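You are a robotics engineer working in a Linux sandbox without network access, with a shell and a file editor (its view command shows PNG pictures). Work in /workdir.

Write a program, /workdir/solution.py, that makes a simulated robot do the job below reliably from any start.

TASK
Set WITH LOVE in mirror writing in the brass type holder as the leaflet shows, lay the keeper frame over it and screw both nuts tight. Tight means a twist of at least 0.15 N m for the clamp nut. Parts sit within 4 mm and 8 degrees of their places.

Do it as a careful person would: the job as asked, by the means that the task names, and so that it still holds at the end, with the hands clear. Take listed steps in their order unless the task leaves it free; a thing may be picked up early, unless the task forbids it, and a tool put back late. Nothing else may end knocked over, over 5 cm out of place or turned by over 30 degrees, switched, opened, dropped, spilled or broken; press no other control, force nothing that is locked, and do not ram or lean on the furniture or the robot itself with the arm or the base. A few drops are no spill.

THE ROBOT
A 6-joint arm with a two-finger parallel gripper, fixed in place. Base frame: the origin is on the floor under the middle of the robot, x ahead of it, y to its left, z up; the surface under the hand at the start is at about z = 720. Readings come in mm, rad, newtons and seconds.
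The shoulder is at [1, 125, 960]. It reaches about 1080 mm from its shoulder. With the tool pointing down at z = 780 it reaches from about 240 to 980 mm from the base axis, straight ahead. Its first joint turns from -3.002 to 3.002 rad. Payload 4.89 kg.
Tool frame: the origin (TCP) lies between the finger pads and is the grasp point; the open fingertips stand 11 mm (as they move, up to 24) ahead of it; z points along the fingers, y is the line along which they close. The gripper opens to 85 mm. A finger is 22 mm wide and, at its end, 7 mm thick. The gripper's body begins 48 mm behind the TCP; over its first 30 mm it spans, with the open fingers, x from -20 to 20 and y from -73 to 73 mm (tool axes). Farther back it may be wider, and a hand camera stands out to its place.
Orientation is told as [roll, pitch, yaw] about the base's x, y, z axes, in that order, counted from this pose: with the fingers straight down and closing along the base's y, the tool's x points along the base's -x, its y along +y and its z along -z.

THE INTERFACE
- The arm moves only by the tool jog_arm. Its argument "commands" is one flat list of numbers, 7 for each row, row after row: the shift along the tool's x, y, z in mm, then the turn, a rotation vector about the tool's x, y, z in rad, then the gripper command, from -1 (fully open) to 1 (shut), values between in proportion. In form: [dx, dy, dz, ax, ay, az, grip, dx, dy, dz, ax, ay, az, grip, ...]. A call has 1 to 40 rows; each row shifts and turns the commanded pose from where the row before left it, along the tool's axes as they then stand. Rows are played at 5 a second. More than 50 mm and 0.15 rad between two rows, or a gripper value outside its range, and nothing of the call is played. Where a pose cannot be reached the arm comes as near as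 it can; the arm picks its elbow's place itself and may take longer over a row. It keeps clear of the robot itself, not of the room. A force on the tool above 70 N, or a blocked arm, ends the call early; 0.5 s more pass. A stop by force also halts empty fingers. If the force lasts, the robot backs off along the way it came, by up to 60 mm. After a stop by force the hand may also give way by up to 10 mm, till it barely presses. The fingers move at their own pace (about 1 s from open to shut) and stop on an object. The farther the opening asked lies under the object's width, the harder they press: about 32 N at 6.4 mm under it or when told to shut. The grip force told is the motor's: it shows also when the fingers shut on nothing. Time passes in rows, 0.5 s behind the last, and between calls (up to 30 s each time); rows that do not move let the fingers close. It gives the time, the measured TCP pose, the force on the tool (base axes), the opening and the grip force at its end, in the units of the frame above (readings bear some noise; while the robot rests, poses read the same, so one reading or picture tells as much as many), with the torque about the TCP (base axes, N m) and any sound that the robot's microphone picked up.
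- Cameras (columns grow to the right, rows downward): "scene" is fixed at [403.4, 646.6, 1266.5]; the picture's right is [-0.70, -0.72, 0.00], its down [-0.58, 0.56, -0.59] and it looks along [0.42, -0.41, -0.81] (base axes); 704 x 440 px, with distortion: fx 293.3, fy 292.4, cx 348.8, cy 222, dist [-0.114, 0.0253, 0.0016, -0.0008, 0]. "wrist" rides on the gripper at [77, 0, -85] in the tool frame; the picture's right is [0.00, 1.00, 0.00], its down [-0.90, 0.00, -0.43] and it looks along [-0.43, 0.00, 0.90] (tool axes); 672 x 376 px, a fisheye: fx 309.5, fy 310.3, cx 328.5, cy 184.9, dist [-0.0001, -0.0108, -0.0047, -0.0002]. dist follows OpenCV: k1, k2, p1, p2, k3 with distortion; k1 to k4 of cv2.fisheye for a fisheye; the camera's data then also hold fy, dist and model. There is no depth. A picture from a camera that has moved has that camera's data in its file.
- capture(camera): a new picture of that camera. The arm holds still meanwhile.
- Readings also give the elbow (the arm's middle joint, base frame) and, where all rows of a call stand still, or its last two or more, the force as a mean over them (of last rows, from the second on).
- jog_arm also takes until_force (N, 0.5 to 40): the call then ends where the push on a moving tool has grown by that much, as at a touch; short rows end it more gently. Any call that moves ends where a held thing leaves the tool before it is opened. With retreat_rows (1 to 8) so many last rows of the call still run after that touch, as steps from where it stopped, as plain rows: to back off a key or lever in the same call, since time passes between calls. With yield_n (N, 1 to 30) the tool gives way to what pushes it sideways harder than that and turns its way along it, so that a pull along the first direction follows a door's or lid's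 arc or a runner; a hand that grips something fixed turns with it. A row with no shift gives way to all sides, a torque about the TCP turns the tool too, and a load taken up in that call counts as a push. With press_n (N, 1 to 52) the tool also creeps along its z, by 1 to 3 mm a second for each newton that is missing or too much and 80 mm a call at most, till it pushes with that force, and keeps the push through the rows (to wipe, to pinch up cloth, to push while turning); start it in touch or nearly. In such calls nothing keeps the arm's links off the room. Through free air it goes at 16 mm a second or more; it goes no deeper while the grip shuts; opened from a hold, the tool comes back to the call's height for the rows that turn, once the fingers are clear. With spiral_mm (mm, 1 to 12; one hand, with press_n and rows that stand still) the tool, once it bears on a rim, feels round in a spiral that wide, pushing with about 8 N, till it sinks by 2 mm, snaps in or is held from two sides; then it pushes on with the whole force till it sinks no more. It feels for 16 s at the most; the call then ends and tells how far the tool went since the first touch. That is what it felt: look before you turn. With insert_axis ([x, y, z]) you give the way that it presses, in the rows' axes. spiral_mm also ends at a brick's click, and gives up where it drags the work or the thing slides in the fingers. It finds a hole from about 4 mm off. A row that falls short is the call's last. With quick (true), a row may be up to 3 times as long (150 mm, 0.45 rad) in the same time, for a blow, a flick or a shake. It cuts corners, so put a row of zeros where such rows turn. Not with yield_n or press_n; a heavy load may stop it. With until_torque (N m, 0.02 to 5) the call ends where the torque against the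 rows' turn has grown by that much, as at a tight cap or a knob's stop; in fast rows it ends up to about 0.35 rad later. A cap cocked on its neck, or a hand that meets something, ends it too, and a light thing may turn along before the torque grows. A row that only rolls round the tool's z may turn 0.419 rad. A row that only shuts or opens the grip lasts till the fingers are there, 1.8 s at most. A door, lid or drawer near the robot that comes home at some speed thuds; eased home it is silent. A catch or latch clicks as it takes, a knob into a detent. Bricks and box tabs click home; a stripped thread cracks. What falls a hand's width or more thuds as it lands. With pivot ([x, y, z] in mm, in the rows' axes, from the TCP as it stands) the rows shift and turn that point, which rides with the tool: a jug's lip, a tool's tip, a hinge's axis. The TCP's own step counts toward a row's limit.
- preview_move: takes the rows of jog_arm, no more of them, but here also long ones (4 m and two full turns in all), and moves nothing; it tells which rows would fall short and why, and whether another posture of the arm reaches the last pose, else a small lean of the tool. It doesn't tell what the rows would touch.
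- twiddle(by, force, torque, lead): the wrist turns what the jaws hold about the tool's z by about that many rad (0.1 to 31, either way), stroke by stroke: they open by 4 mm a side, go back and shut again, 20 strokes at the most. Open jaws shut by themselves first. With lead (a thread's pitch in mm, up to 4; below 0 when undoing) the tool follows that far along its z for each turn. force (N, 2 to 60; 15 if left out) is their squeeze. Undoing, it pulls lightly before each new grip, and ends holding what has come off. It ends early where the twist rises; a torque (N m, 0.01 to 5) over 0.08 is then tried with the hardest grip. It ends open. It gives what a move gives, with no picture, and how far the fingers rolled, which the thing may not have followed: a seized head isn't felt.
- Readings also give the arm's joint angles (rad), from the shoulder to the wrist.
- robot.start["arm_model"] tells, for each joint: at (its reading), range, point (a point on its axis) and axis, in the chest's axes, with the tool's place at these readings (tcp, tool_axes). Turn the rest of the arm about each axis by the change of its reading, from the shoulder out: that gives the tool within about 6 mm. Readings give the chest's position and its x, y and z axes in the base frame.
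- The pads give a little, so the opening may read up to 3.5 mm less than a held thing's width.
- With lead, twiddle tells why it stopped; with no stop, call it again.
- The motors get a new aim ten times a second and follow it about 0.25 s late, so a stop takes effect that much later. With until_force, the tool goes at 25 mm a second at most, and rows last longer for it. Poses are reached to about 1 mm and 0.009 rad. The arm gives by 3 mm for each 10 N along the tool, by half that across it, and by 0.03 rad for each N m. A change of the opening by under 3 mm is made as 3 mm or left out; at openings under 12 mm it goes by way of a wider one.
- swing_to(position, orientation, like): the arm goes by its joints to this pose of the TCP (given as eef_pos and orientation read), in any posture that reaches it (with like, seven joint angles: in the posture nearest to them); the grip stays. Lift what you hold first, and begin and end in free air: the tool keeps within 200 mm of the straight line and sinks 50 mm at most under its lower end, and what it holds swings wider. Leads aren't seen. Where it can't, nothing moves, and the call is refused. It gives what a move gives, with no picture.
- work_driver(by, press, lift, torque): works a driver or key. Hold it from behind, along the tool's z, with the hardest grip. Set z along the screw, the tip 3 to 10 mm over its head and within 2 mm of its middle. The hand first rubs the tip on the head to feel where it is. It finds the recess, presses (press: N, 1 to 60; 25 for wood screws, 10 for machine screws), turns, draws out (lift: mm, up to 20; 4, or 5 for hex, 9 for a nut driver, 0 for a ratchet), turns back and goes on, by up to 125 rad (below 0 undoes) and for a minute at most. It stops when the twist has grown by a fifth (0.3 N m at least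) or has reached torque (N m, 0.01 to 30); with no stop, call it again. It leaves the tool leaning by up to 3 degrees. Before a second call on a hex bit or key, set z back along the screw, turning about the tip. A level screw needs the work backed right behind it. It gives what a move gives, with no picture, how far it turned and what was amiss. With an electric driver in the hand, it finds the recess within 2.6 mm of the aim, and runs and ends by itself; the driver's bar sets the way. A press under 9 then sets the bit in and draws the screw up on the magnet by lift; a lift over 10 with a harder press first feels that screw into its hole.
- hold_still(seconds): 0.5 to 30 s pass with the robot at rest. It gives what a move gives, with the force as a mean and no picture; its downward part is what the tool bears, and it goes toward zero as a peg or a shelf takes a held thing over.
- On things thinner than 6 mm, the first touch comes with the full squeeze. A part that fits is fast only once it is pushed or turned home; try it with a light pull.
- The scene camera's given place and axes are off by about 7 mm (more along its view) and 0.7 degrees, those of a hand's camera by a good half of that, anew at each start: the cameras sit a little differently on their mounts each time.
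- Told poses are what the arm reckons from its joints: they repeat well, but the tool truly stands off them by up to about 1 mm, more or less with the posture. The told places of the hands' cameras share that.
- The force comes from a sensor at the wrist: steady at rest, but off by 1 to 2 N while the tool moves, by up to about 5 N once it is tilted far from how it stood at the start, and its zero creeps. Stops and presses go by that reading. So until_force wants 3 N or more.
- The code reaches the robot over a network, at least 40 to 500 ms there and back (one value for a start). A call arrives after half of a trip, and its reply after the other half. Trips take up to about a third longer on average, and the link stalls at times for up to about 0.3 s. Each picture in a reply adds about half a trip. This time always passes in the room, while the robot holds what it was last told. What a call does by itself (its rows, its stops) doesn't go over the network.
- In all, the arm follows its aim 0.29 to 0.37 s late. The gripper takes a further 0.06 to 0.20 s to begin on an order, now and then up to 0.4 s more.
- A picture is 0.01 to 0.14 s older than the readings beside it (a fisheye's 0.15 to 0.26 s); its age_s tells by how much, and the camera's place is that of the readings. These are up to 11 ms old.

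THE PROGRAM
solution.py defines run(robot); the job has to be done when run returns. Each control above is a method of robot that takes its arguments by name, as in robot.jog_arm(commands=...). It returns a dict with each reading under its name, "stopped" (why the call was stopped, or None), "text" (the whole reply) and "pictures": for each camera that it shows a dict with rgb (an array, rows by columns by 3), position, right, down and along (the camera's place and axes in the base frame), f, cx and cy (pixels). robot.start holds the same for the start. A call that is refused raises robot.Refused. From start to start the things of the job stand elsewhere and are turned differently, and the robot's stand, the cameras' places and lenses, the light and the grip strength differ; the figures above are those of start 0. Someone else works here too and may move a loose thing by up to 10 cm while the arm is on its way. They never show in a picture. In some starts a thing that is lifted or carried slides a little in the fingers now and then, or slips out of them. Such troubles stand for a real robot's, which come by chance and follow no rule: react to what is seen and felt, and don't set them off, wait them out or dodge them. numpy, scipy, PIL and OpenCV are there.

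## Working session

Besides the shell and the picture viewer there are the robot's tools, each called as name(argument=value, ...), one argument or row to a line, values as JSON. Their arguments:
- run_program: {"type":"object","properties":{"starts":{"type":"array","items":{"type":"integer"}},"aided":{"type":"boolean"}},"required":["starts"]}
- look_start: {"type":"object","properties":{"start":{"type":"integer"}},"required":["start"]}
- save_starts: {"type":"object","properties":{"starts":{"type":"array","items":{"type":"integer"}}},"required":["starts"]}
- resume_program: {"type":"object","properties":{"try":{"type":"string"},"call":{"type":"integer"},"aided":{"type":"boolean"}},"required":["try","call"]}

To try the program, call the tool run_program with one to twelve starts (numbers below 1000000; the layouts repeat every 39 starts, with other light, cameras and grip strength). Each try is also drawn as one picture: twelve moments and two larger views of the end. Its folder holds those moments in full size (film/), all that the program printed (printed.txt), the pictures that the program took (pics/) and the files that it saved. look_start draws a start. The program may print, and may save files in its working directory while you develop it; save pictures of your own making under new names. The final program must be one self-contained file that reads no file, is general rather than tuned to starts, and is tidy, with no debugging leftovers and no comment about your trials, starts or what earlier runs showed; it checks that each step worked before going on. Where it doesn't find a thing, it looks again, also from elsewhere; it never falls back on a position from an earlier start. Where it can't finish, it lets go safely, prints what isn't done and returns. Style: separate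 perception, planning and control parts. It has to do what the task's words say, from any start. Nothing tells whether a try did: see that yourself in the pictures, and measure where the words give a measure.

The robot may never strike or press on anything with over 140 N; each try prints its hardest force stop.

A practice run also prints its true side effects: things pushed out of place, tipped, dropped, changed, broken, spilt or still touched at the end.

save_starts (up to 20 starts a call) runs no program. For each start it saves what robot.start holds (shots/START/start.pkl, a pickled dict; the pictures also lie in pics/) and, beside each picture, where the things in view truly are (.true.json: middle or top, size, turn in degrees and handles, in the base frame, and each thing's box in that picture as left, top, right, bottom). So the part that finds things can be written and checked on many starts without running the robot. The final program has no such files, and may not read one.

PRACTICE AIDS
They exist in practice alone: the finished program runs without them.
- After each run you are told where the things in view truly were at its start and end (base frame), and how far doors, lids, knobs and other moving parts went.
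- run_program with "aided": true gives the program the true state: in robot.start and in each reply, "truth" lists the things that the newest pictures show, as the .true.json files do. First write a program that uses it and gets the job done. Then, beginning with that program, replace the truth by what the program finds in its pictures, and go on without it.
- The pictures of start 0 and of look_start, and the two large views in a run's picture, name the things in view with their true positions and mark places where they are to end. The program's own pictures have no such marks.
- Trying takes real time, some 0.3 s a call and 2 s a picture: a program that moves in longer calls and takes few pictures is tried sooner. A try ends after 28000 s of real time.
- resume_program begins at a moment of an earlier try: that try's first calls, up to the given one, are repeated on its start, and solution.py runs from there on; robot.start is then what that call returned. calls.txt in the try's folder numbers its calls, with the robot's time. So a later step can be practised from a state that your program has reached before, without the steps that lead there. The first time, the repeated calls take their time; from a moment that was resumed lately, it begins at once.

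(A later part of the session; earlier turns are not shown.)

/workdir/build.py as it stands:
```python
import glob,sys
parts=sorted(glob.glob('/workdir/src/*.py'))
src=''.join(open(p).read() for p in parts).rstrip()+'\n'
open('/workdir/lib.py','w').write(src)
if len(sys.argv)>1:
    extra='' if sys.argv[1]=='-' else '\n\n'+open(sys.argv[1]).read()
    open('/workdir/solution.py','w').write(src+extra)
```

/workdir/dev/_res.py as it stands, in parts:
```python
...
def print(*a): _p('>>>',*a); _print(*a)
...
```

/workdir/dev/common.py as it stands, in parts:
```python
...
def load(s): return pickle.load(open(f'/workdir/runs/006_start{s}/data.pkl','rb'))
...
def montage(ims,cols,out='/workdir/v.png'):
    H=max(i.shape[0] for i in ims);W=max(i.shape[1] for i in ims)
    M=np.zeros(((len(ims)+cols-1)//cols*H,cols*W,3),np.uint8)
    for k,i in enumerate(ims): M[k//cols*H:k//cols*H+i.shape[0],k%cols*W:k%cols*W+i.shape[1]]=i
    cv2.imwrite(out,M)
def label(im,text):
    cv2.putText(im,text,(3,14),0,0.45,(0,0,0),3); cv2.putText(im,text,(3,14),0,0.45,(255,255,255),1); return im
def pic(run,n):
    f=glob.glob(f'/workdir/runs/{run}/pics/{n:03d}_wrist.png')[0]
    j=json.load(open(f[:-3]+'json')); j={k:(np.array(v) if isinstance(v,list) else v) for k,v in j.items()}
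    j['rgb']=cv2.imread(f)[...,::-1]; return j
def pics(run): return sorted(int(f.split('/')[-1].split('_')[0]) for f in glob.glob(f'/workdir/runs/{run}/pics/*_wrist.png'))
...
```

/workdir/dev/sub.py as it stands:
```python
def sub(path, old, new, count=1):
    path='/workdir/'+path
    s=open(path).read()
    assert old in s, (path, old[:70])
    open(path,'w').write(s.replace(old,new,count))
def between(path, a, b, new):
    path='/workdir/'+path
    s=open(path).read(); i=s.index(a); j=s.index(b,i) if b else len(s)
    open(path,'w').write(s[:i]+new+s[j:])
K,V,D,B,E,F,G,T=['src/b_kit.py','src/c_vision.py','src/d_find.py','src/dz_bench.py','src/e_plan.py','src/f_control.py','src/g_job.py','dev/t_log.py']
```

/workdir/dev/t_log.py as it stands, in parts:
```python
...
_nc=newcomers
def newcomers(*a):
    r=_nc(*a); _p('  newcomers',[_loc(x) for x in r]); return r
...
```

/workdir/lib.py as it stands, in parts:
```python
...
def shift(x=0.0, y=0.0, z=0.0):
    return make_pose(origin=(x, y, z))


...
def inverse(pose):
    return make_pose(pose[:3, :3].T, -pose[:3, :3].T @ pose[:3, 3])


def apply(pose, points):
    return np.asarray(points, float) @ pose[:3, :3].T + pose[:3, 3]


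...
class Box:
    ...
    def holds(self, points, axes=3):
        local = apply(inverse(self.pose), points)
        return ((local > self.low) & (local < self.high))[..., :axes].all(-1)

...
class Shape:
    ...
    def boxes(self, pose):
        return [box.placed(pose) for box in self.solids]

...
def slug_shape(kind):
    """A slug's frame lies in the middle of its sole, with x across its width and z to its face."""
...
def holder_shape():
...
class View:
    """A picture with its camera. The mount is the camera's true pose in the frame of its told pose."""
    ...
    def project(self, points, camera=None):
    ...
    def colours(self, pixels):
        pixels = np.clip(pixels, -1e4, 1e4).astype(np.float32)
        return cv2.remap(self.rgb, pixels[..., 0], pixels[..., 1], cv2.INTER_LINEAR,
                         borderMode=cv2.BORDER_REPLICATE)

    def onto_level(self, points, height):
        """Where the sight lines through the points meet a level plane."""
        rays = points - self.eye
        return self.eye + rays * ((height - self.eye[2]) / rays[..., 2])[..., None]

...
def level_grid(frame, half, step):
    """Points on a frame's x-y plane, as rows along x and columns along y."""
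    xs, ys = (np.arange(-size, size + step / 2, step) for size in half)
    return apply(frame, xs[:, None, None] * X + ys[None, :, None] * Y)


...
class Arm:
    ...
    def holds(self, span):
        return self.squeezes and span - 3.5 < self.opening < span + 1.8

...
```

```bash
cd /workdir; cut -c1-200 runs/026_start8/full.txt | grep -v "held d"
```

```text
[4 377s]     keeperfit [ -0.2 110.1  -3.6] T0.2
[4 377s] keeper [ -0.2 110.1  -3.6] -0.1
[18 396s]   survey K(-201,-74)0.64 | E(18,-136)0.59 | N(-150,-10)0.67 | O(-151,-122)0.65 | V(110,-118)0.66 | nut(189,69)0.74 | nut(-190,70)0.66
[27 416s]   examine [-151.  -122.1] 'O' at [-151.  -122.1   -2.2] yaw 175 T0 q0.75 s0.87 l0.42
[27 416s]   take 'O' lean 0 open 32 span 20.0
[34 431s]     feel False [-149.1 -122.3   19.2] left 1.2 w 31.9
[36 434s]   took w 19.9 F 44
[41 446s] DROP 'O' [-27.5   1.3  33.3] -> [(array([-26.4,   0. ,   8.7]), 15, -47.0)]
[41 446s] >>> Could not yet set the line of type: dropped on purpose.
[48 457s]   newcomers [array([-24.5,  -3.2,  11.8])]
[48 457s]   lift_off [-29.5  -3.2  25.5] 90
[53 468s]     feel False [-29.4  -3.   26.1] left 0.7 w 46.0
[57 479s]     feel True [-19.5 -89.6  19.1] left 6.9 w 19.9
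[64 490s]   newcomers [array([31.8, -3.8, 21.5]), array([31.5,  4.1, -8. ])]
[64 490s]   lift_off [31.8 -3.8 43.1] 180
[70 501s]     feel False [30.7 -4.2 43.9] left 1.4 w 46.4
[78 512s]   newcomers [array([24.6, -2.9, 21.1]), array([30.5,  4.3, -7.9])]
[78 512s]   lift_off [24.6 -2.9 43.1] 135
[83 522s]     feel False [25.2 -3.  43.8] left 1.0 w 45.6
[91 532s]   newcomers [array([32.8, -4.8, 22. ]), array([32.7,  3.3, -8. ]), array([ -7. , -30. ,   8.2]), array([-21.6,   0.4,  21.2]), array([12. , 12.2,  4.7])]
[91 532s]   lift_off [32.8 -4.8 43.1] -90
[96 543s]     feel False [32.9 -5.1 43.2] left 0.3 w 46.4
[102 554s]     seated 'L' [0.2 0.4] q0.73 s0.87
[107 562s]   examine [-16.2 -88.5] 'O' at [-16.2 -88.5  -1.9] yaw 0 T0 q0.75 s0.84 l0.42
[111 571s]   examine [-16.1 -88.5] 'O' at [-16.1 -88.5  -1.9] yaw 0 T0 q0.75 s0.86 l0.39
[111 571s]   take 'O' lean 0 open 32 span 20.0
[116 582s]     feel False [-18.7 -88.6  18. ] left 0.5 w 31.6
[118 585s]   took w 19.9 F 44
[123 592s] DROP 'O' [-11.2   8.8  47.3] -> [(array([30.9, 66.5, -1.3]), 102, -146.0)]
[123 592s] >>> Could not yet set the line of type: dropped on purpose.
[130 604s]   newcomers [array([18.9, -0.7, 16.1]), array([18.2, 50.8, -2.3])]
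[130 604s]   lift_off [18.9 -0.7 43.1] 90
[135 615s]     feel False [19.4 -0.6 42.8] left 0.5 w 46.4
[143 627s]   newcomers [array([17.8, -0.8, 16.3]), array([37.4, 41. , 11.4]), array([17.7, 51.2, -1. ])]
[143 627s]   lift_off [17.8 -0.8 43.1] 180
[147 635s]     feel False [17.6 -0.1 43.8] left 1.0 w 46.0
[155 646s]   newcomers [array([16.9,  1.2, 16.8]), array([17.5, 51.6, -0.6]), array([45.2, 27.8, -7.3]), array([ 76.2, -27.2,   5.6]), array([-126.9,  -19. ,   29.9])]
[155 646s]   lift_off [16.9  1.2 43.1] 135
[159 654s]     feel False [16.8  2.  43.1] left 0.9 w 46.4
[167 666s]   newcomers [array([18.3, -2. , 17.4]), array([38. , 40.4, 10.7]), array([21.3, 49.7, -2.7])]
[167 666s]   lift_off [18.3 -2.  43.1] -90
[172 677s]     feel False [18.6 -2.1 43.1] left 0.4 w 46.4
[178 688s]     seated 'L' [-4.6  0.2] q0.73 s0.66
[178 688s] >>> Could not yet set the line of type: the letter L does not stand in its place.
[189 698s]   survey K(-201,-73)0.64 | E(18,-135)0.59 | N(-151,-9)0.67 | V(110,-117)0.66 | nut(189,70)0.74 | nut(-190,71)0.66
[199 710s]   survey K(-201,-73)0.64 | E(18,-135)0.59 | N(-151,-9)0.67 | V(110,-117)0.66 | nut(189,70)0.74 | nut(-190,71)0.66
[219 737s]   survey K(-201,-73)0.64 | E(18,-135)0.59 | N(-151,-9)0.67 | V(110,-117)0.66 | nut(189,70)0.74 | nut(-190,71)0.66 | N(31,67)0.22
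[227 760s]   examine [31.  66.3] 'O' at [31.  66.3 -2.1] yaw -102 T102 q0.63 s0.60 l0.38
[247 793s]   survey K(-201,-73)0.64 | E(18,-135)0.59 | N(-151,-9)0.67 | V(110,-117)0.66 | nut(189,70)0.74 | nut(-190,71)0.66 | O(31,66)0.63
[267 820s]   survey K(-201,-73)0.64 | E(18,-135)0.59 | N(-151,-9)0.67 | V(110,-117)0.66 | nut(189,70)0.74 | nut(-190,71)0.66 | O(31,66)0.63
[267 820s] >>> Could not yet set the line of type: the letter L is not to be seen.
[273 828s]   newcomers [array([-12.8,  -0.6,   7.3])]
[273 828s]   lift_off [-17.8  -0.6  25.5] 90
[278 839s]     feel False [-18.1  -0.8  26.3] left 0.9 w 46.8
[282 850s]     feel True [-40.5 -90.2  18.3] left 6.1 w 19.9
[289 861s]   newcomers [array([-14.7,  -1.3,   6.8]), array([  4.6, -12.7,  29. ])]
[289 861s]   lift_off [-19.7  -1.3  25.5] -90
[294 872s]     feel False [-19.5  -1.7  25.8] left 0.6 w 45.6
[302 885s]   newcomers [array([-13.5,  -1.4,   7.3])]
[302 885s]   lift_off [-18.5  -1.4  25.5] 90
[307 896s]     feel False [-18.6  -1.8  26. ] left 0.7 w 46.4
[315 909s]   newcomers [array([-14.8,  -1.8,   7.4])]
[315 909s]   lift_off [-19.8  -1.8  25.5] -90
[320 920s]     feel False [-20.3  -0.9  25.9] left 1.1 w 46.4
[331 938s]   examine [-37.3 -89.8] 'L' at [-37.3 -89.8  -1.6] yaw -0 T0 q0.69 s0.79 l0.27
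[335 947s]   examine [-37.1 -89.9] 'L' at [-37.1 -89.9  -2. ] yaw 0 T0 q0.70 s0.80 l0.20
[335 947s]   take 'L' lean 0 open 32 span 20.0
[340 958s]     feel False [-43.3 -90.3  17.7] left 1.0 w 32.4
[342 961s]   took w 19.9 F 44
[347 971s]     feel True [-19.4  -0.3  26. ] left 5.5 w 19.9
[349 974s]     feel True [-16.2  -0.3  27.3] left 4.6 w 19.9
[355 985s]     seated 'L' [-0.1  0.7] q0.75 s0.87
[359 990s]   newcomers [array([28.4,  0.4, 20.2]), array([33.6, 46.7, 17.1]), array([32.3,  5.5, -7.9]), array([-19.8,  -4. ,  31. ])]
[359 990s]   lift_off [28.4  0.4 43.1] 90
[364 1001s]     feel False [28.2  0.6 43.4] left 0.5 w 46.4
[372 1013s]   newcomers [array([48.1, -6.4, 24.2]), array([14.7, -6.7, 25.9]), array([48.1, 17.5,  1.9]), array([22.4, 50.3, -2.8]), array([47.6,  4.1, -8. ]), array([ 6.9,  5.3, -8. ]), array([11. , 
[372 1013s]   lift_off [48.1 -6.4 43.1] 180
[377 1022s]     feel False [47.6 -6.2 43. ] left 0.5 w 46.4
[385 1033s]   newcomers [array([32.9, 44.8, 12.4]), array([41.4, -6.4, 25.5]), array([39.5,  6.9, -7.9]), array([40.5, 12.2,  4.5])]
[385 1033s]   lift_off [41.4 -6.4 43.1] 135
[390 1043s]     feel False [41.3 -6.5 43.2] left 0.2 w 46.4
[398 1054s]   newcomers [array([34.6, -4.4, 22.5]), array([32.2,  4.1, -8. ]), array([23.8, 48. , -2.5])]
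[398 1054s]   lift_off [34.6 -4.4 43.1] -90
[404 1066s]     feel False [34.6 -3.7 43.1] left 0.6 w 46.4
[410 1076s]     seated 'L' [0.1 0.5] q0.71 s0.81
[419 1096s]   examine [30.9 66.2] 'O' at [30.9 66.2 -1.9] yaw 79 T102 q0.63 s0.64 l0.42
[419 1096s]   take 'O' lean 36 open 25.0 span 18.0
[424 1111s]     feel False [21.  67.7 24.2] left 0.3 w 25.2
[426 1114s]   took w 18.0 F 44
[426 1114s]   put [141.4  -2.4  -9.9] T14
[428 1122s]     feel True [151.5 -23.   12.1] left 4.4 w 18.0
[435 1136s]   examine [140.1  -2. ] 'O' at [140.1  -2.   -1.8] yaw -149 T0 q0.74 s0.81 l0.44
[439 1146s]   examine [140.2  -2.2] 'O' at [140.2  -2.2  -1.8] yaw -149 T0 q0.75 s0.84 l0.43
[439 1146s]   take 'O' lean 0 open 32 span 20.0
[444 1158s]     feel False [142.6  -1.3  18.7] left 0.5 w 31.9
[446 1161s]   took w 19.9 F 44
[451 1174s]     feel True [-29.8  -0.1  26.7] left 5.7 w 19.9
[453 1178s]     feel True [-28.2  -0.   27.4] left 5.1 w 19.9
[459 1187s]     seated 'O' [0.1 0.7] q0.71 s0.84
[468 1200s]   examine [ 110.3 -118.1] 'V' at [ 110.3 -118.1   -1.4] yaw 74 T0 q0.74 s0.88 l0.40
[468 1200s]   take 'V' lean 0 open 32 span 20.0
[474 1217s]     feel False [ 109.2 -121.3   18.5] left 0.5 w 32.4
[476 1220s]   took w 19.9 F 44
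[481 1235s] DROP 'V' [30.3  3.5 47.3] -> [(array([58.6, 59.7, -5.3]), 90, -40.0)]
[481 1235s] >>> Could not yet set the line of type: dropped on purpose.
[488 1245s]   newcomers [array([53.7, 41.6,  9.4]), array([32.9, -9. , 25.9])]
[488 1245s]   lift_off [32.9 -9.  43.1] 90
[493 1256s]     feel False [32.7 -8.8 43.7] left 0.7 w 46.4
[501 1269s]   newcomers [array([53. , 42.5,  9.4])]
[503 1272s]     seated 'O' [0.1 0.4] q0.72 s0.80
[508 1279s]   survey K(-200,-74)0.64 | E(18,-136)0.59 | N(-150,-10)0.67 | nut(189,71)0.74 | nut(-190,70)0.66 | E(60,60)0.31
[516 1300s]   examine [58.1 59.9] 'V' at [58.1 59.9 -5.4] yaw 20 T90 q0.68 s0.65 l0.04
[524 1325s]   examine [58.2 60. ] 'V' at [58.2 60.  -5.4] yaw 32 T90 q0.67 s0.64 l0.04
[524 1325s]   take 'V' lean 6 open 32.0 span 20.0
[528 1343s]     feel False [50.  56.8 23.2] left 0.4 w 31.9
[530 1346s]   took w 19.9 F 44
[530 1346s]   put [154.4  29.8  -5. ] T90
[533 1359s]     feel True [164.7  12.3  24.9] left 5.3 w 19.9
[544 1385s]   examine [160.2  20.2] 'V' at [160.2  20.2  -5.7] yaw 123 T90 q0.70 s0.69 l0.04
[552 1410s]   examine [160.4  20.1] 'V' at [160.4  20.1  -5.7] yaw 151 T90 q0.68 s0.63 l0.02
[552 1410s]   take 'V' lean 54 open 32.0 span 20.0
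[558 1426s]     feel False [170.1   3.7  11.5] left 0.3 w 31.6
[560 1429s]   took w 19.9 F 44
[560 1429s]   put [160.  20. -13.] T0
[562 1441s]     feel True [168.1   5.   17.1] left 3.8 w 19.9
[569 1454s]   examine [159.5  20.8] 'V' at [159.5  20.8  -1.9] yaw 120 T0 q0.73 s0.84 l0.39
[573 1464s]   examine [159.8  20.7] 'V' at [159.8  20.7  -1.5] yaw 119 T0 q0.70 s0.75 l0.38
[573 1464s]   take 'V' lean 0 open 32 span 20.0
[578 1479s]     feel False [161.5  17.   18.7] left 0.6 w 31.6
[580 1482s]   took w 19.9 F 44
[585 1495s] DROP 'V' [-47.7  -3.7  41.3] -> [(array([-20.8,  64.3,  -1.3]), 102, -109.0)]
[585 1495s] >>> Could not yet set the line of type: dropped on purpose.
[592 1505s]   newcomers [array([-13.3,  47.4,   6.3]), array([10.3, 30.8, 30.3])]
[592 1505s]   lift_off [10.3 39.8 12.8] 180
[597 1515s]     feel False [10.7 39.9 12.3] left 0.6 w 46.4
[605 1526s]   newcomers [array([-78.2,  37.6,   9. ])]
[607 1529s]     seated 'O' [0.1 0.5] q0.72 s0.82
[612 1534s]   survey K(-200,-74)0.64 | E(18,-136)0.59 | N(-150,-9)0.67 | nut(189,70)0.74 | nut(-190,70)0.66 | E(-84,55)0.24
[620 1554s]   examine [-86.4  49.6] 'V' at [-86.4  49.6  -2.2] yaw -57 T102 q0.66 s0.62 l0.03
[628 1579s]   examine [-86.2  49.8] 'V' at [-86.2  49.8  -1.9] yaw -58 T102 q0.66 s0.66 l0.05
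[628 1579s]   take 'V' lean 36 open 28.0 span 16.0
[632 1593s]     feel False [-94.1  44.3  24.3] left 0.4 w 28.1
[634 1596s]   took w 16.1 F 44
[634 1596s]   put [-61.4 -62.4  -9.9] T14
[637 1610s]     feel True [-72.7 -82.7  12. ] left 4.3 w 16.1
[644 1627s]   examine [-60.8 -61.5] 'V' at [-60.8 -61.5  -1.5] yaw 150 T0 q0.72 s0.80 l0.38
[648 1636s]   examine [-60.8 -61.5] 'V' at [-60.8 -61.5  -1.8] yaw 150 T0 q0.71 s0.82 l0.38
[648 1636s]   take 'V' lean 0 open 32 span 20.0
[652 1650s]     feel False [-58.1 -63.5  18.3] left 0.5 w 31.9
[654 1653s]   took w 19.9 F 43
[659 1668s]     feel True [-48.4  -0.3  26.5] left 6.1 w 19.9
[661 1672s]     feel True [-45.4  -0.1  28.2] left 4.5 w 19.9
[667 1682s]     seated 'V' [0.1 0.8] q0.72 s0.87
[676 1694s]   examine [  18.5 -136. ] 'E' at [  18.5 -136.    -1.9] yaw 3 T0 q0.68 s0.81 l0.23
[676 1694s]   take 'E' lean 0 open 32 span 20.0
[681 1704s]     feel False [  14.1 -136.4   18.3] left 0.6 w 31.9
[683 1707s]   took w 19.9 F 44
[688 1716s] DROP 'E' [-79.8 -12.2  47.3] -> [(array([-108.3,  -46.2,   -7.3]), 90, 1.0)]
[688 1716s] >>> Could not yet set the line of type: dropped on purpose.
[695 1728s]   newcomers [array([-100.9,  -44.3,    4.8]), array([-40.4,  -2.1,  23.2]), array([42.2, -4.8, 24.9]), array([29.5, -0.6, 28.7])]
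[695 1728s]   lift_off [-40.4  -2.1  43.1] 90
[699 1738s]     feel False [-40.4  -1.6  43.6] left 0.7 w 46.4
[707 1750s]   newcomers [array([-101. ,  -44.1,    4.9])]
[709 1753s]     seated 'V' [0.1 0.7] q0.67 s0.76
[714 1758s]   survey K(-200,-74)0.64 | N(-150,-10)0.67 | nut(189,70)0.74 | nut(-190,70)0.66 | ?(-109,-45)
[722 1779s]   examine [-107.7  -45.9] 'E' at [-107.7  -45.9   -7. ] yaw 62 T90 q0.60 s0.62 l0.06
[730 1804s]   examine [-108.3  -46.1] 'E' at [-108.3  -46.1   -7.1] yaw -10 T90 q0.60 s0.69 l0.06
[730 1804s]   take 'E' lean 36 open 32.0 span 20.0
[734 1824s]     feel False [-112.1  -48.5   18.5] left 0.5 w 31.9
[736 1827s]   took w 19.9 F 44
[736 1827s]   put [-120.   -68.7   -6.5] T90
[738 1837s]     feel True [-120.3  -75.9   19.3] left 4.2 w 19.9
[749 1862s]   examine [-120.4  -81.1] 'E' at [-120.4  -81.1   -7.1] yaw -105 T90 q0.58 s0.53 l0.06
[757 1887s]   examine [-120.6  -81. ] 'E' at [-120.6  -81.    -7.1] yaw -93 T90 q0.60 s0.59 l0.05
[757 1887s]   take 'E' lean 54 open 32.0 span 20.0
[762 1903s]     feel False [-119.8  -97.9   10.8] left 0.7 w 32.4
[764 1906s]   took w 19.9 F 44
[764 1906s]   put [-120.  -80.  -13.] T0
[766 1916s]     feel True [-135.8  -88.4   15.6] left 4.5 w 19.9
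[773 1928s]   examine [-120.6  -79. ] 'E' at [-120.6  -79.    -1.7] yaw -149 T0 q0.69 s0.87 l0.25
[777 1937s]   examine [-120.5  -78.9] 'E' at [-120.5  -78.9   -1.7] yaw -149 T0 q0.68 s0.87 l0.24
[777 1937s]   take 'E' lean 0 open 32 span 20.0
[781 1948s]     feel False [-116.4  -75.8   18.4] left 0.7 w 31.9
[783 1951s]   took w 19.9 F 44
[788 1962s] DROP 'E' [-56.7   2.   33.3] -> [(array([-58.2, -17.4,  10.7]), 90, -47.0)]
[788 1962s] >>> Could not yet set the line of type: dropped on purpose.
[795 1972s]   newcomers [array([-53.1, -15.2,  13.2])]
[795 1972s]   lift_off [-62.1 -15.2  25.5] 90
[801 1985s]     feel False [-61.6 -15.3  25.2] left 0.6 w 46.0
[805 1996s]     feel True [-59.3 -89.5  14.5] left 2.4 w 22.8
[812 2007s]   newcomers [array([-36.9,  -4.8,  24.6])]
[812 2007s]   lift_off [-36.9  -4.8  43.1] 180
[817 2016s]     feel False [-37.2  -4.5  43.5] left 0.6 w 46.0
[825 2026s]   newcomers []
[827 2029s]     seated 'V' [0.1 0.7] q0.71 s0.83
[836 2050s]   examine [-55.5 -91.6] 'E' at [-55.5 -91.6  -2.3] yaw -0 T102 q0.62 s0.72 l0.01
[844 2075s]   examine [-55.4 -91.8] 'E' at [-55.4 -91.8  -2.4] yaw 0 T102 q0.62 s0.71 l0.01
[844 2075s]   take 'E' lean 54 open 25.0 span 13.0
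[848 2089s]     feel False [ -55.8 -109.5   12.6] left 0.8 w 25.2
[850 2092s]   took w 12.8 F 44
[850 2092s]   put [-60.  -77.3  -9.9] T14
[852 2099s]     feel True [-60.2 -64.8  19.1] left 3.9 w 12.8
[859 2115s]   examine [-60.4 -76.4] 'E' at [-60.4 -76.4  -2.3] yaw 1 T0 q0.72 s0.84 l0.22
[863 2124s]   examine [-60.3 -76.6] 'E' at [-60.3 -76.6  -1.7] yaw 1 T0 q0.71 s0.82 l0.24
[863 2124s]   take 'E' lean 0 open 32 span 20.0
[868 2134s]     feel False [-64.8 -76.   18.6] left 0.9 w 31.6
[870 2137s]   took w 19.9 F 44
[874 2146s]     feel True [-62.1  -0.2  26.4] left 6.2 w 19.9
[876 2149s]     feel True [-61.4  -0.   27. ] left 4.9 w 19.9
[882 2159s]     seated 'E' [0.1 0.2] q0.66 s0.77
[887 2166s]     keeperfit [ -0.6 110.2  -3.5] T0.1
[887 2166s] keeper [ -0.6 110.2  -3.5] 0.0
[887 2166s]   take 'keeper' lean 0 open 20.3 span 11.3
[892 2179s]     feel False [-0.1 93.3 20. ] left 1.1 w 20.8
[894 2183s]   took w 11.2 F 44
[894 2183s]   put [   0. -100.  -13.] T0
[896 2188s]     feel True [   0.8 -116.6   10.6] left 4.2 w 11.2
[903 2201s]     keeperfit [  0.2 -99.8 -13. ] T0.1
[903 2201s] keeper [  0.2 -99.8 -13. ] 0.1
[903 2201s]   take 'keeper' lean 0 open 58 span 44.0
[908 2211s]     feel False [ -0.3 -99.8   7.9] left 0.8 w 58.0
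[910 2215s]   took w 43.6 F 43
[915 2223s] DROP 'keeper' [ 1.5  2.1 26.5] -> [(array([-0.4, 18. , 12.7]), 50, -45.0)]
[915 2223s] >>> Could not yet lay the keeper frame on: dropped on purpose.
[923 2237s]     keeperfit none
[929 2248s]     keeperfit [-0.  36.4 -4.9] T23.6
[929 2248s] keeper [-0.  36.4 -4.9] -0.1
[929 2248s] >>> Could not yet lay the keeper frame on: there is no room to take it.
[936 2260s]     keeperfit [ 0.  36.6 -4.9] T23.5
[936 2260s] keeper [ 0.  36.6 -4.9] -0.1
[936 2260s] >>> Could not yet lay the keeper frame on: there is no room to take it.
[943 2272s]     keeperfit [ 0.2 30.4 -2.4] T0.3
[943 2272s] keeper [ 0.2 30.4 -2.4] -0.1
[943 2272s]   take 'keeper' lean 0 open 20.3 span 11.3
[948 2282s]     feel False [-0.2 46.6 23.2] left 0.5 w 19.9
[951 2287s] >>> Could not yet lay the keeper frame on: the fingers did not close on the keeper frame.
[958 2299s]     keeperfit [ 0.  36.4 -5. ] T23.5
[958 2299s] keeper [ 0.  36.4 -5. ] -0.0
[958 2299s] >>> Could not yet lay the keeper frame on: there is no room to take it.
[965 2311s]     keeperfit [ 0.2 36.3 -4.9] T23.6
[965 2311s] keeper [ 0.2 36.3 -4.9] -0.1
[965 2311s] >>> Could not yet lay the keeper frame on: there is no room to take it.
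[972 2322s]     keeperfit [ 0.2 36.5 -5.1] T23.5
[972 2322s] keeper [ 0.2 36.5 -5.1] -0.1
[972 2322s] >>> Could not yet lay the keeper frame on: there is no room to take it.
[979 2333s]     keeperfit [-0.  36.5 -4.9] T23.6
[979 2333s] keeper [-0.  36.5 -4.9] -0.1
[979 2333s] >>> Could not yet lay the keeper frame on: there is no room to take it.
[984 2341s] >>> Not done: lay the keeper frame on; nut1; nut2; see that the spare letters are in place
[984 2341s] cpu 169
```

View /workdir/runs/026_start8/film.png

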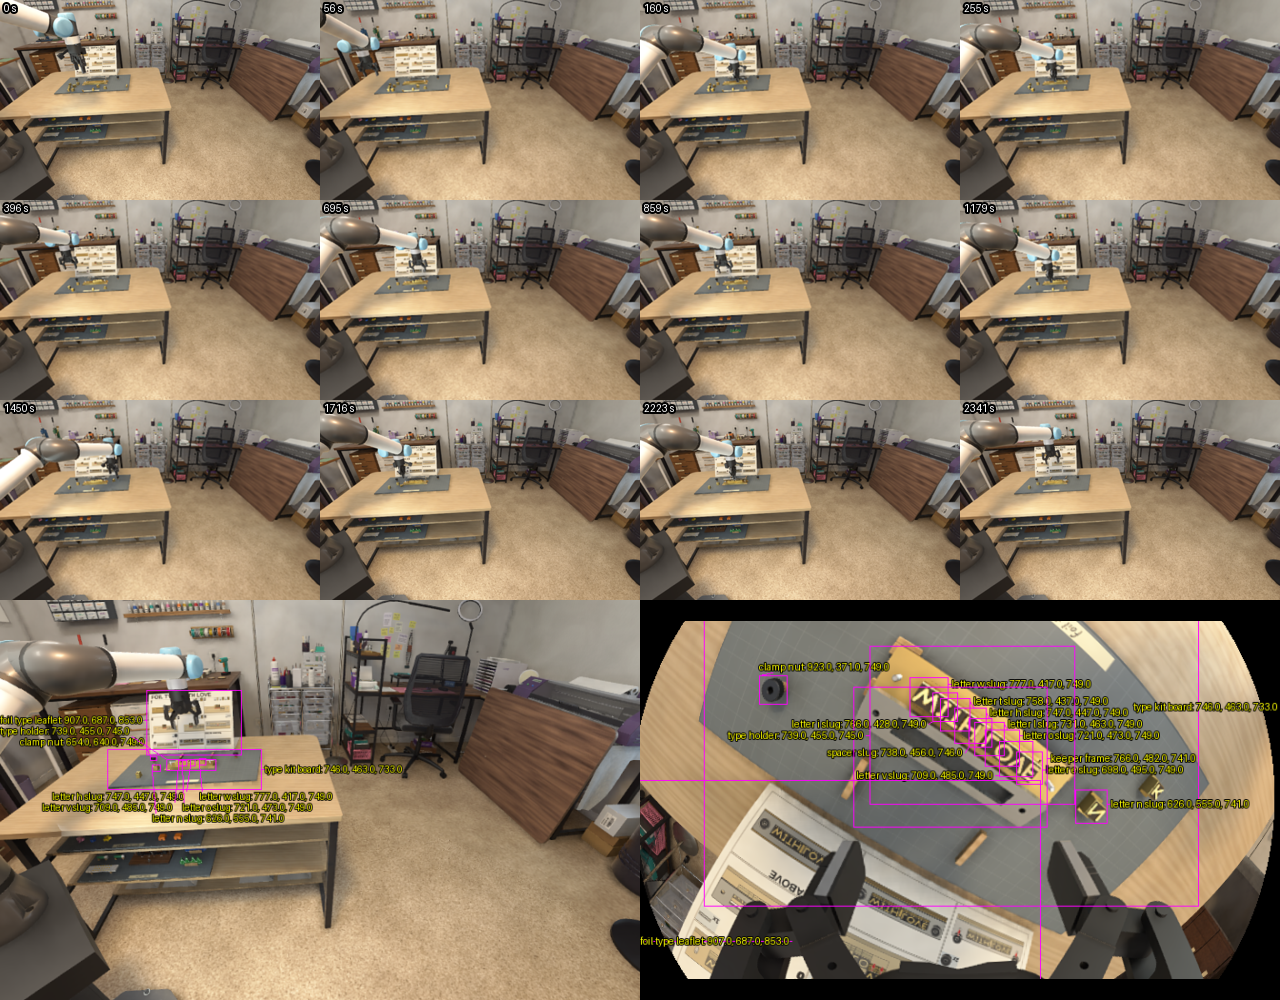

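```bash
cd /workdir/dev; head -3 ../runs/026_start8/calls.txt; ls ../runs/026_start8/pics | head -8; cat > c_stray.py <<'EOF'
from common import *
r='026_start8'; d=f'/workdir/runs/{r}'
L=pickle.load(open(d+'/log.pkl','rb')); M=L[-1]['mount']; H=L[-1]['holder']
P=[n for n in pics(r)]
# pairs of pictures that look at the holder from the two record places
V={n:View(pic(r,n),M,85) for n in P}
def where(v): return apply(inverse(H),v.eye)
A=[n for n in P if np.linalg.norm(where(V[n])-[-60,-90,187])<9]; B=[n for n in P if np.linalg.norm(where(V[n])-[60,-90,187])<9]
print(len(A),len(B)); print(A)
pickle.dump((A,B),open('/tmp/ab.pkl','wb'))
pts=level_grid(H,(130,60),0.5)
def rect(n): return np.ascontiguousarray(V[n].colours(V[n].project(pts)).transpose(1,0,2)[::-1,:,::-1]).astype(np.uint8)
ims=[]
for i in (1,2,3,5):
    ims+=[label(rect(A[i]),str(A[i])),np.clip(128+2*(rect(A[i]).astype(int)-rect(A[0])),0,255).astype(np.uint8),np.clip(128+2*(rect(B[i]).astype(int)-rect(B[0])),0,255).astype(np.uint8)]
    print(where(V[A[i]]),where(V[B[i]]))
montage(ims,3)
EOF
python3 c_stray.py
```

```text
1 5.2 s jog_arm
2 5.3 s capture
3 9.7 s jog_arm
1000_wrist.json
1000_wrist.png
1002_wrist.json
1002_wrist.png
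1004_wrist.json
1004_wrist.png
1006_wrist.json
1006_wrist.png
0 0
[]Traceback (most recent call last):
  File "/workdir/dev/c_stray.py", line 15, in <module>
    ims+=[label(rect(A[i]),str(A[i])),np.clip(128+2*(rect(A[i]).astype(int)-rect(A[0])),0,255).astype(np.uint8),np.clip(128+2*(rect(B[i]).astype(int)-rect(B[0])),0,255).astype(np.uint8)]
                     ~^^^
IndexError: list index out of range
```

View /workdir/v.png

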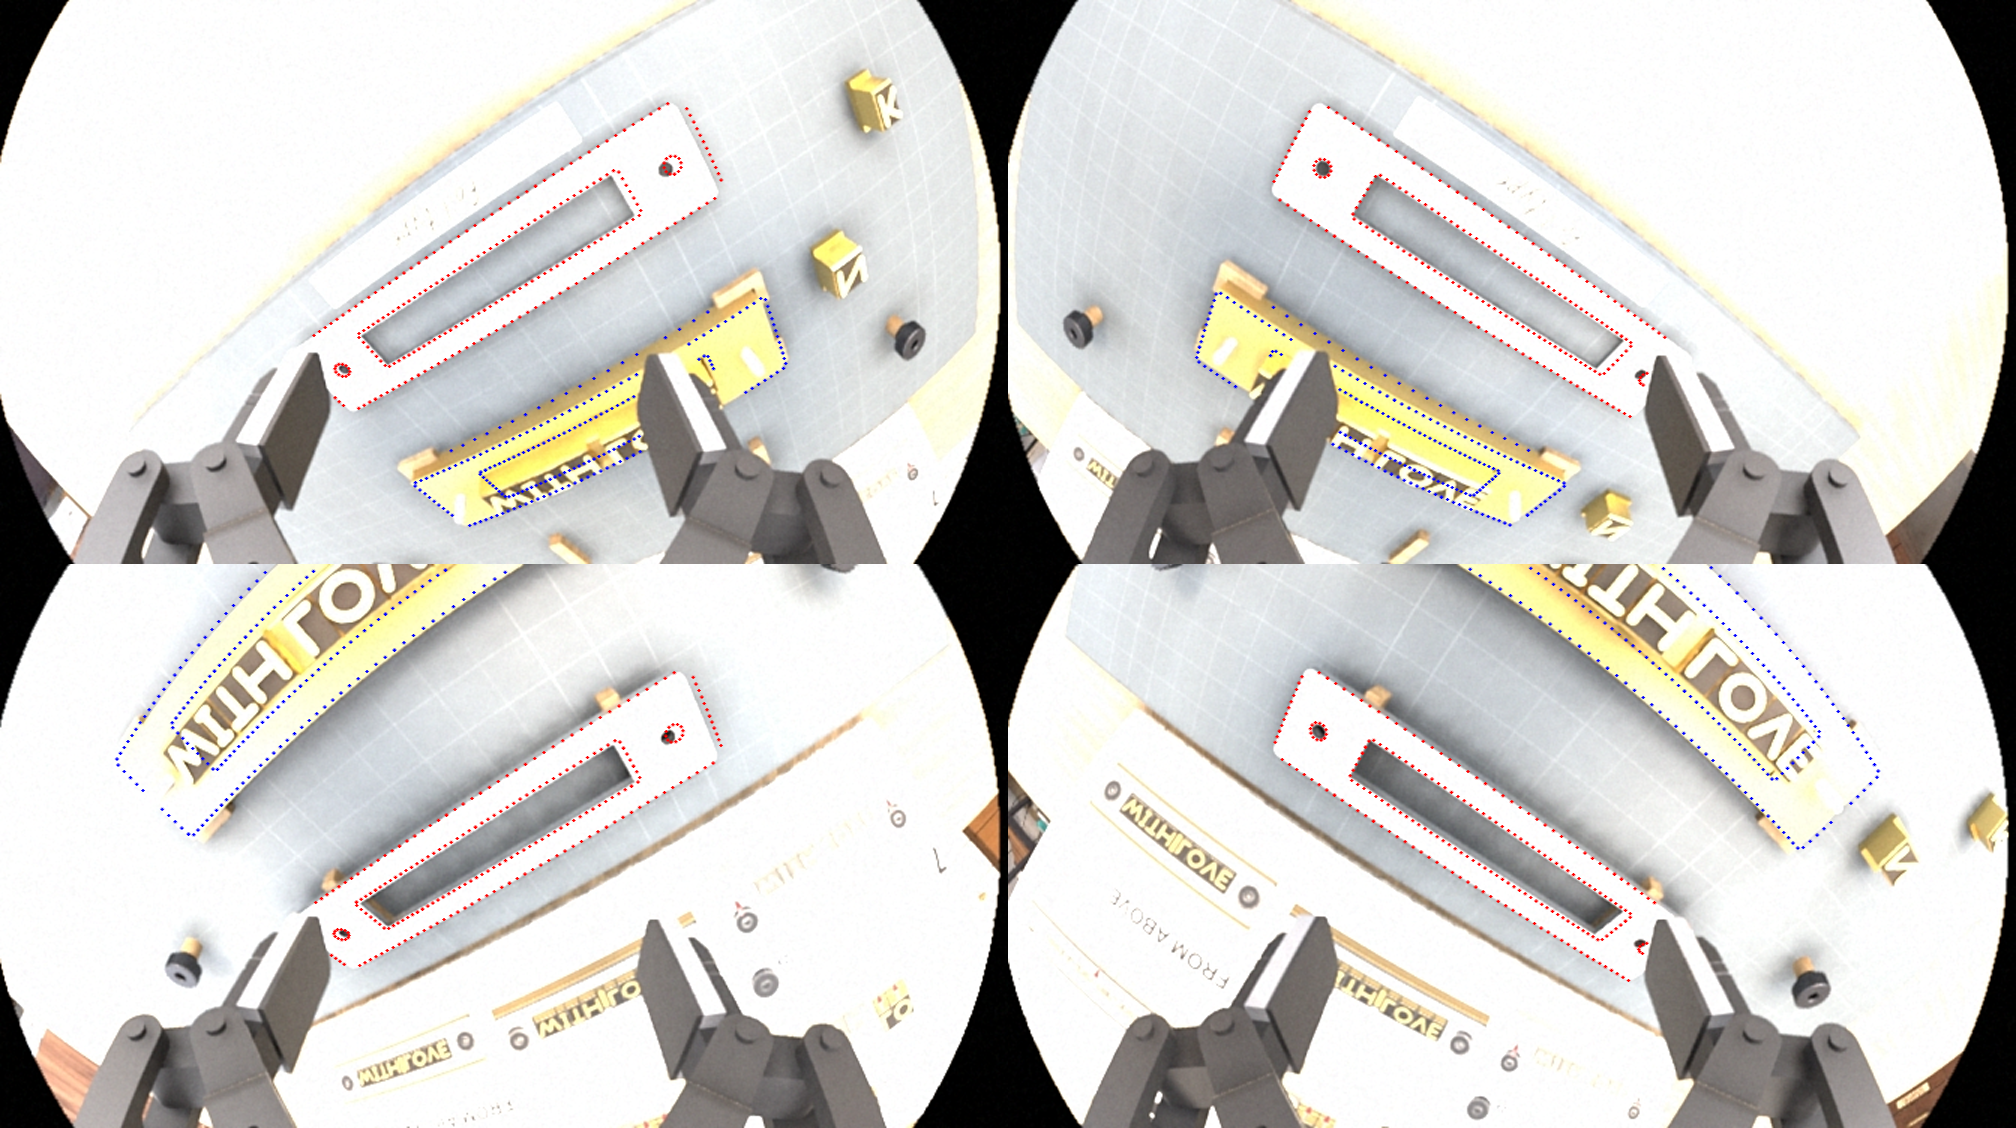

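```bash
cd /workdir/dev; sed -i 's/^A=\[n for.*$/print([(n,np.round(where(V[n])).tolist()) for n in P[:16]])\nA=[n for n in P if np.linalg.norm(where(V[n])-[-60,90,187])<14]; B=[n for n in P if np.linalg.norm(where(V[n])-[60,90,187])<14]/' c_stray.py; python3 c_stray.py
```

```text
[(225, [-10.0, -74.0, 161.0]), (228, [-54.0, 18.0, 175.0]), (230, [48.0, 20.0, 177.0]), (232, [-277.0, -200.0, 227.0]), (234, [-138.0, -200.0, 227.0]), (236, [2.0, -200.0, 226.0]), (238, [143.0, -199.0, 226.0]), (240, [282.0, -199.0, 226.0]), (242, [193.0, -60.0, 226.0]), (245, [-187.0, -60.0, 227.0]), (247, [-59.0, -93.0, 196.0]), (249, [62.0, -92.0, 196.0]), (252, [-202.0, -175.0, 150.0]), (254, [-97.0, -172.0, 150.0]), (275, [-59.0, -92.0, 198.0]), (277, [61.0, -91.0, 198.0])]
0 0
[]Traceback (most recent call last):
  File "/workdir/dev/c_stray.py", line 16, in <module>
    ims+=[label(rect(A[i]),str(A[i])),np.clip(128+2*(rect(A[i]).astype(int)-rect(A[0])),0,255).astype(np.uint8),np.clip(128+2*(rect(B[i]).astype(int)-rect(B[0])),0,255).astype(np.uint8)]
                     ~^^^
IndexError: list index out of range
```

```bash
cd /workdir/dev; sed -i 's/\[-60,90,187\])<14/[-60,-92,197])<6/; s/\[60,90,187\])<14/[61,-92,197])<6/; /^print(\[(n,np/d' c_stray.py; python3 c_stray.py
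```

```text
29 29
[247, 275, 292, 307, 321, 362, 376, 388, 401, 418, 511, 528, 541, 555, 600, 614, 627, 640, 708, 733, 746, 840, 853, 921, 945, 957, 1047, 1064, 1077]
[-59.06 -92.13 198.28] [ 60.94 -91.48 197.58]
[-58.63 -91.84 197.78] [ 61.65 -91.48 196.98]
[-59.34 -92.55 198.18] [ 60.87 -91.98 197.58]
[-59.38 -93.97 196.79] [ 59.84 -92.41 197.09]
```

View /workdir/v.png

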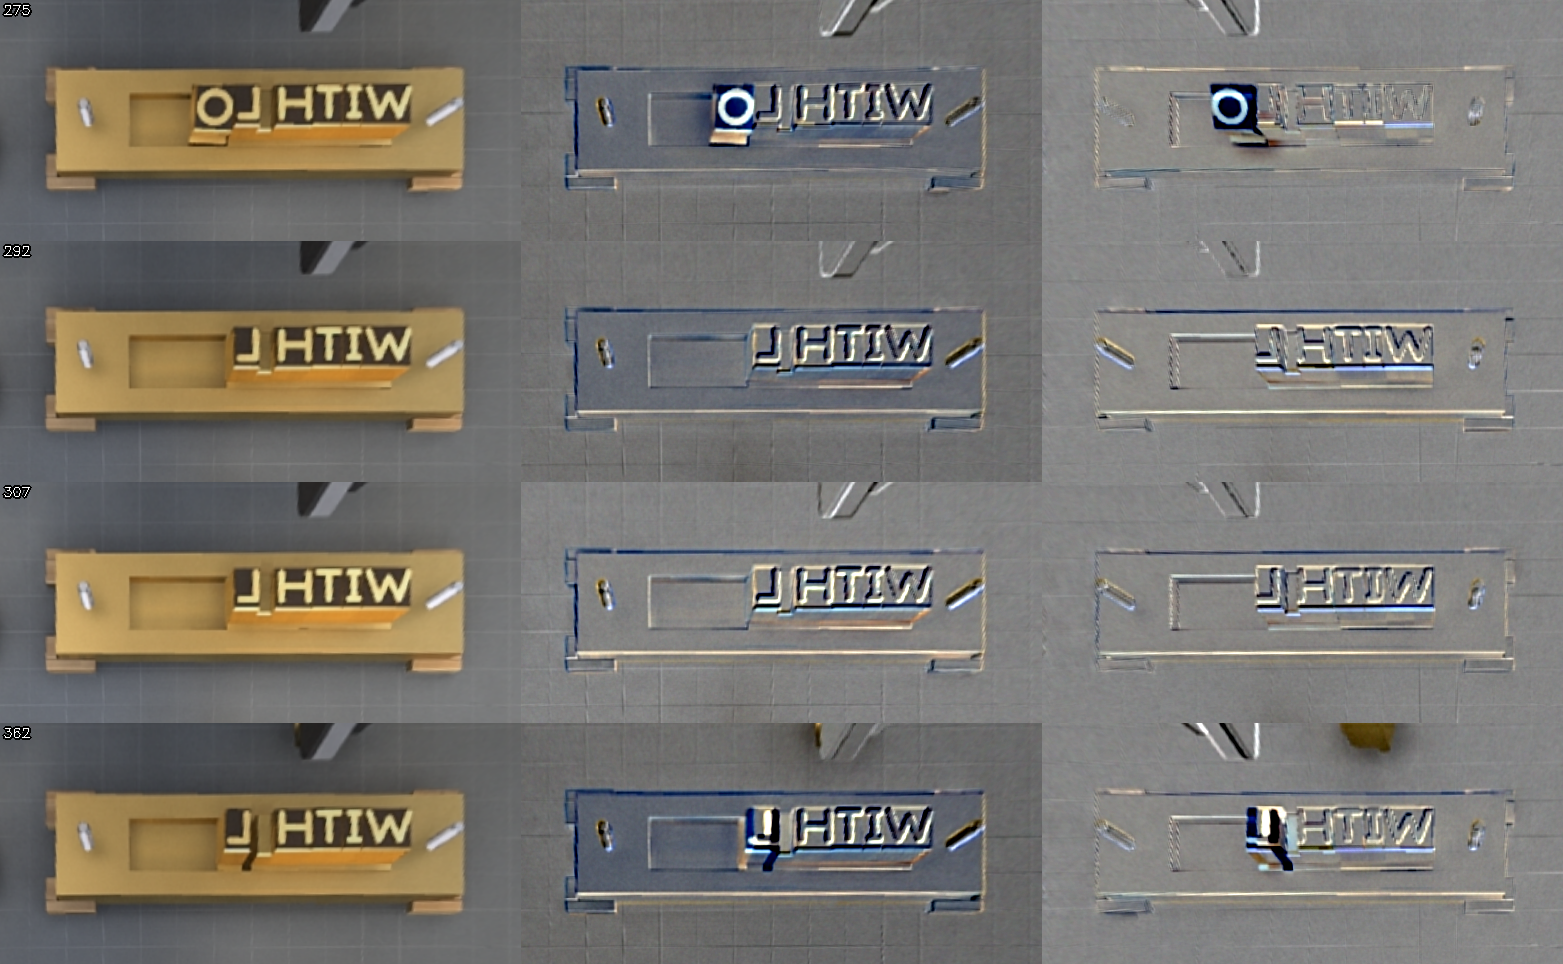

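```bash
cd /workdir/dev; python3 - <<'EOF'
from sub import *
between(D,"def newcomers(",None,'''def changed_area(old, new):
    """Where two redrawn pictures differ by more than exposure and a small shift explain."""
    old, new = (np.log(cv2.GaussianBlur(rgb, (0, 0), 1.0) + 20) for rgb in (old, new))
    new -= np.median(new - old, axis=(0, 1))
    near = np.ones((5, 5))
    excess = np.maximum.reduce([new - cv2.dilate(old, near), cv2.erode(old, near) - new,
                                old - cv2.dilate(new, near), cv2.erode(new, near) - old])
    marked = cv2.morphologyEx((excess.max(-1) > 0.07).astype(np.uint8), cv2.MORPH_OPEN, np.ones((2, 2)))
    return cv2.morphologyEx(marked, cv2.MORPH_CLOSE, np.ones((11, 11)))


def newcomers(before, after, holder, solids):
    """The middles of the lumps round the holder by which pictures differ from earlier ones taken alike."""
    half, pixel, cell = np.array([170, 90]), 0.7, 2.0
    plane = level_grid(holder, half, pixel)
    cells = np.stack([level_grid(holder @ shift(z=z), (130, 56), cell) for z in np.arange(-10, 40, cell)])
    filled = ~np.any([box.holds(cells) for box in solids], axis=0)
    for pair in zip(before, after):
        changed = changed_area(*(view.colours(view.project(plane)) for view in pair))
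        spots = (apply(inverse(holder), pair[1].onto_level(cells, holder[2, 3]))[..., :2] + half) / pixel
        filled &= ndimage.map_coordinates(changed, np.moveaxis(spots, -1, 0), order=0) > 0
    labels, count = ndimage.label(ndimage.binary_opening(filled, np.ones((2, 2, 2))))
    lumps = sorted((cells[labels == index + 1] for index in range(count)), key=len, reverse=True)
    return [lump.mean(0) for lump in lumps if len(lump) * cell ** 3 > 600]
''')
EOF
cd ..; python3 build.py dev/t_log.py; cd dev; cat > c_stray.py <<'EOF'
from common import *
r='026_start8'; d=f'/workdir/runs/{r}'
L=pickle.load(open(d+'/log.pkl','rb')); M=L[-1]['mount']; H=L[-1]['holder']; line=L[-1]['line']
A,B=pickle.load(open('/tmp/ab.pkl','rb'))
V=lambda i:[View(pic(r,n),M,85) for n in (A[i],B[i])]
ims=[]
for i in range(29):
    ref,k=(0,6) if i<=8 or 14<=i<=17 else (9,5) if i<=13 else (18,7) if i<=22 else (23,8)
    if ref==i: continue
    solids=holder_shape().boxes(H)+[b for kk,q in line[:k] for b in slug_shape(kk).boxes(H@q)]
    t=time.time(); N=newcomers(V(ref),V(i),H,solids)
    print(i,[np.round(apply(inverse(H),x)).tolist() for x in N],'%.1f'%(time.time()-t))
    if i in (1,2,5,14,19,24,26,27):
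        pl=level_grid(H,(130,60),0.7)
        for a,b in zip(V(ref),V(i)):
            o,n=(v.colours(v.project(pl)) for v in (a,b)); c=changed_area(o,n)
            n[cv2.morphologyEx(c,cv2.MORPH_GRADIENT,np.ones((2,2)))>0]=(255,0,0)
            ims.append(label(np.ascontiguousarray(n.transpose(1,0,2)[::-1,:,::-1]).astype(np.uint8),str(i)))
montage(ims,4)
EOF
python3 c_stray.py
```

```text
1 [[-28.0, -1.0, 9.0]] 0.2
2 [] 0.2
3 [] 0.2
4 [] 0.2
5 [[-11.0, -4.0, 19.0], [28.0, 44.0, 4.0], [-11.0, 3.0, -8.0]] 0.2
6 [[-11.0, -3.0, 14.0], [15.0, 50.0, 2.0], [37.0, 39.0, 11.0]] 0.2
7 [[-11.0, -5.0, 15.0], [15.0, 50.0, 1.0], [38.0, 39.0, 12.0], [-12.0, 12.0, 4.0]] 0.2
8 [[-11.0, -4.0, 18.0], [29.0, 44.0, 5.0], [-12.0, 3.0, -8.0]] 0.2
10 [] 0.2
11 [[-15.0, -1.0, 7.0]] 0.2
12 [[-15.0, -1.0, 7.0]] 0.2
13 [[-15.0, -1.0, 7.0]] 0.2
14 [[17.0, 51.0, 0.0]] 0.2
15 [[20.0, 50.0, -1.0], [40.0, 42.0, 10.0]] 0.2
16 [[38.0, 40.0, 10.0], [17.0, 52.0, -1.0], [27.0, 40.0, -5.0]] 0.2
17 [[22.0, 48.0, -3.0], [40.0, 42.0, 6.0]] 0.2
19 [[54.0, 41.0, 10.0]] 0.2
20 [[53.0, 41.0, 10.0]] 0.2
21 [[-12.0, 47.0, 6.0]] 0.2
22 [[-77.0, 38.0, 10.0]] 0.2
24 [[-101.0, -44.0, 5.0]] 0.2
25 [[-101.0, -44.0, 5.0]] 0.2
26 [[-54.0, -15.0, 13.0]] 0.2
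27 [] 0.2
28 [[38.0, -13.0, 9.0]] 0.2
```

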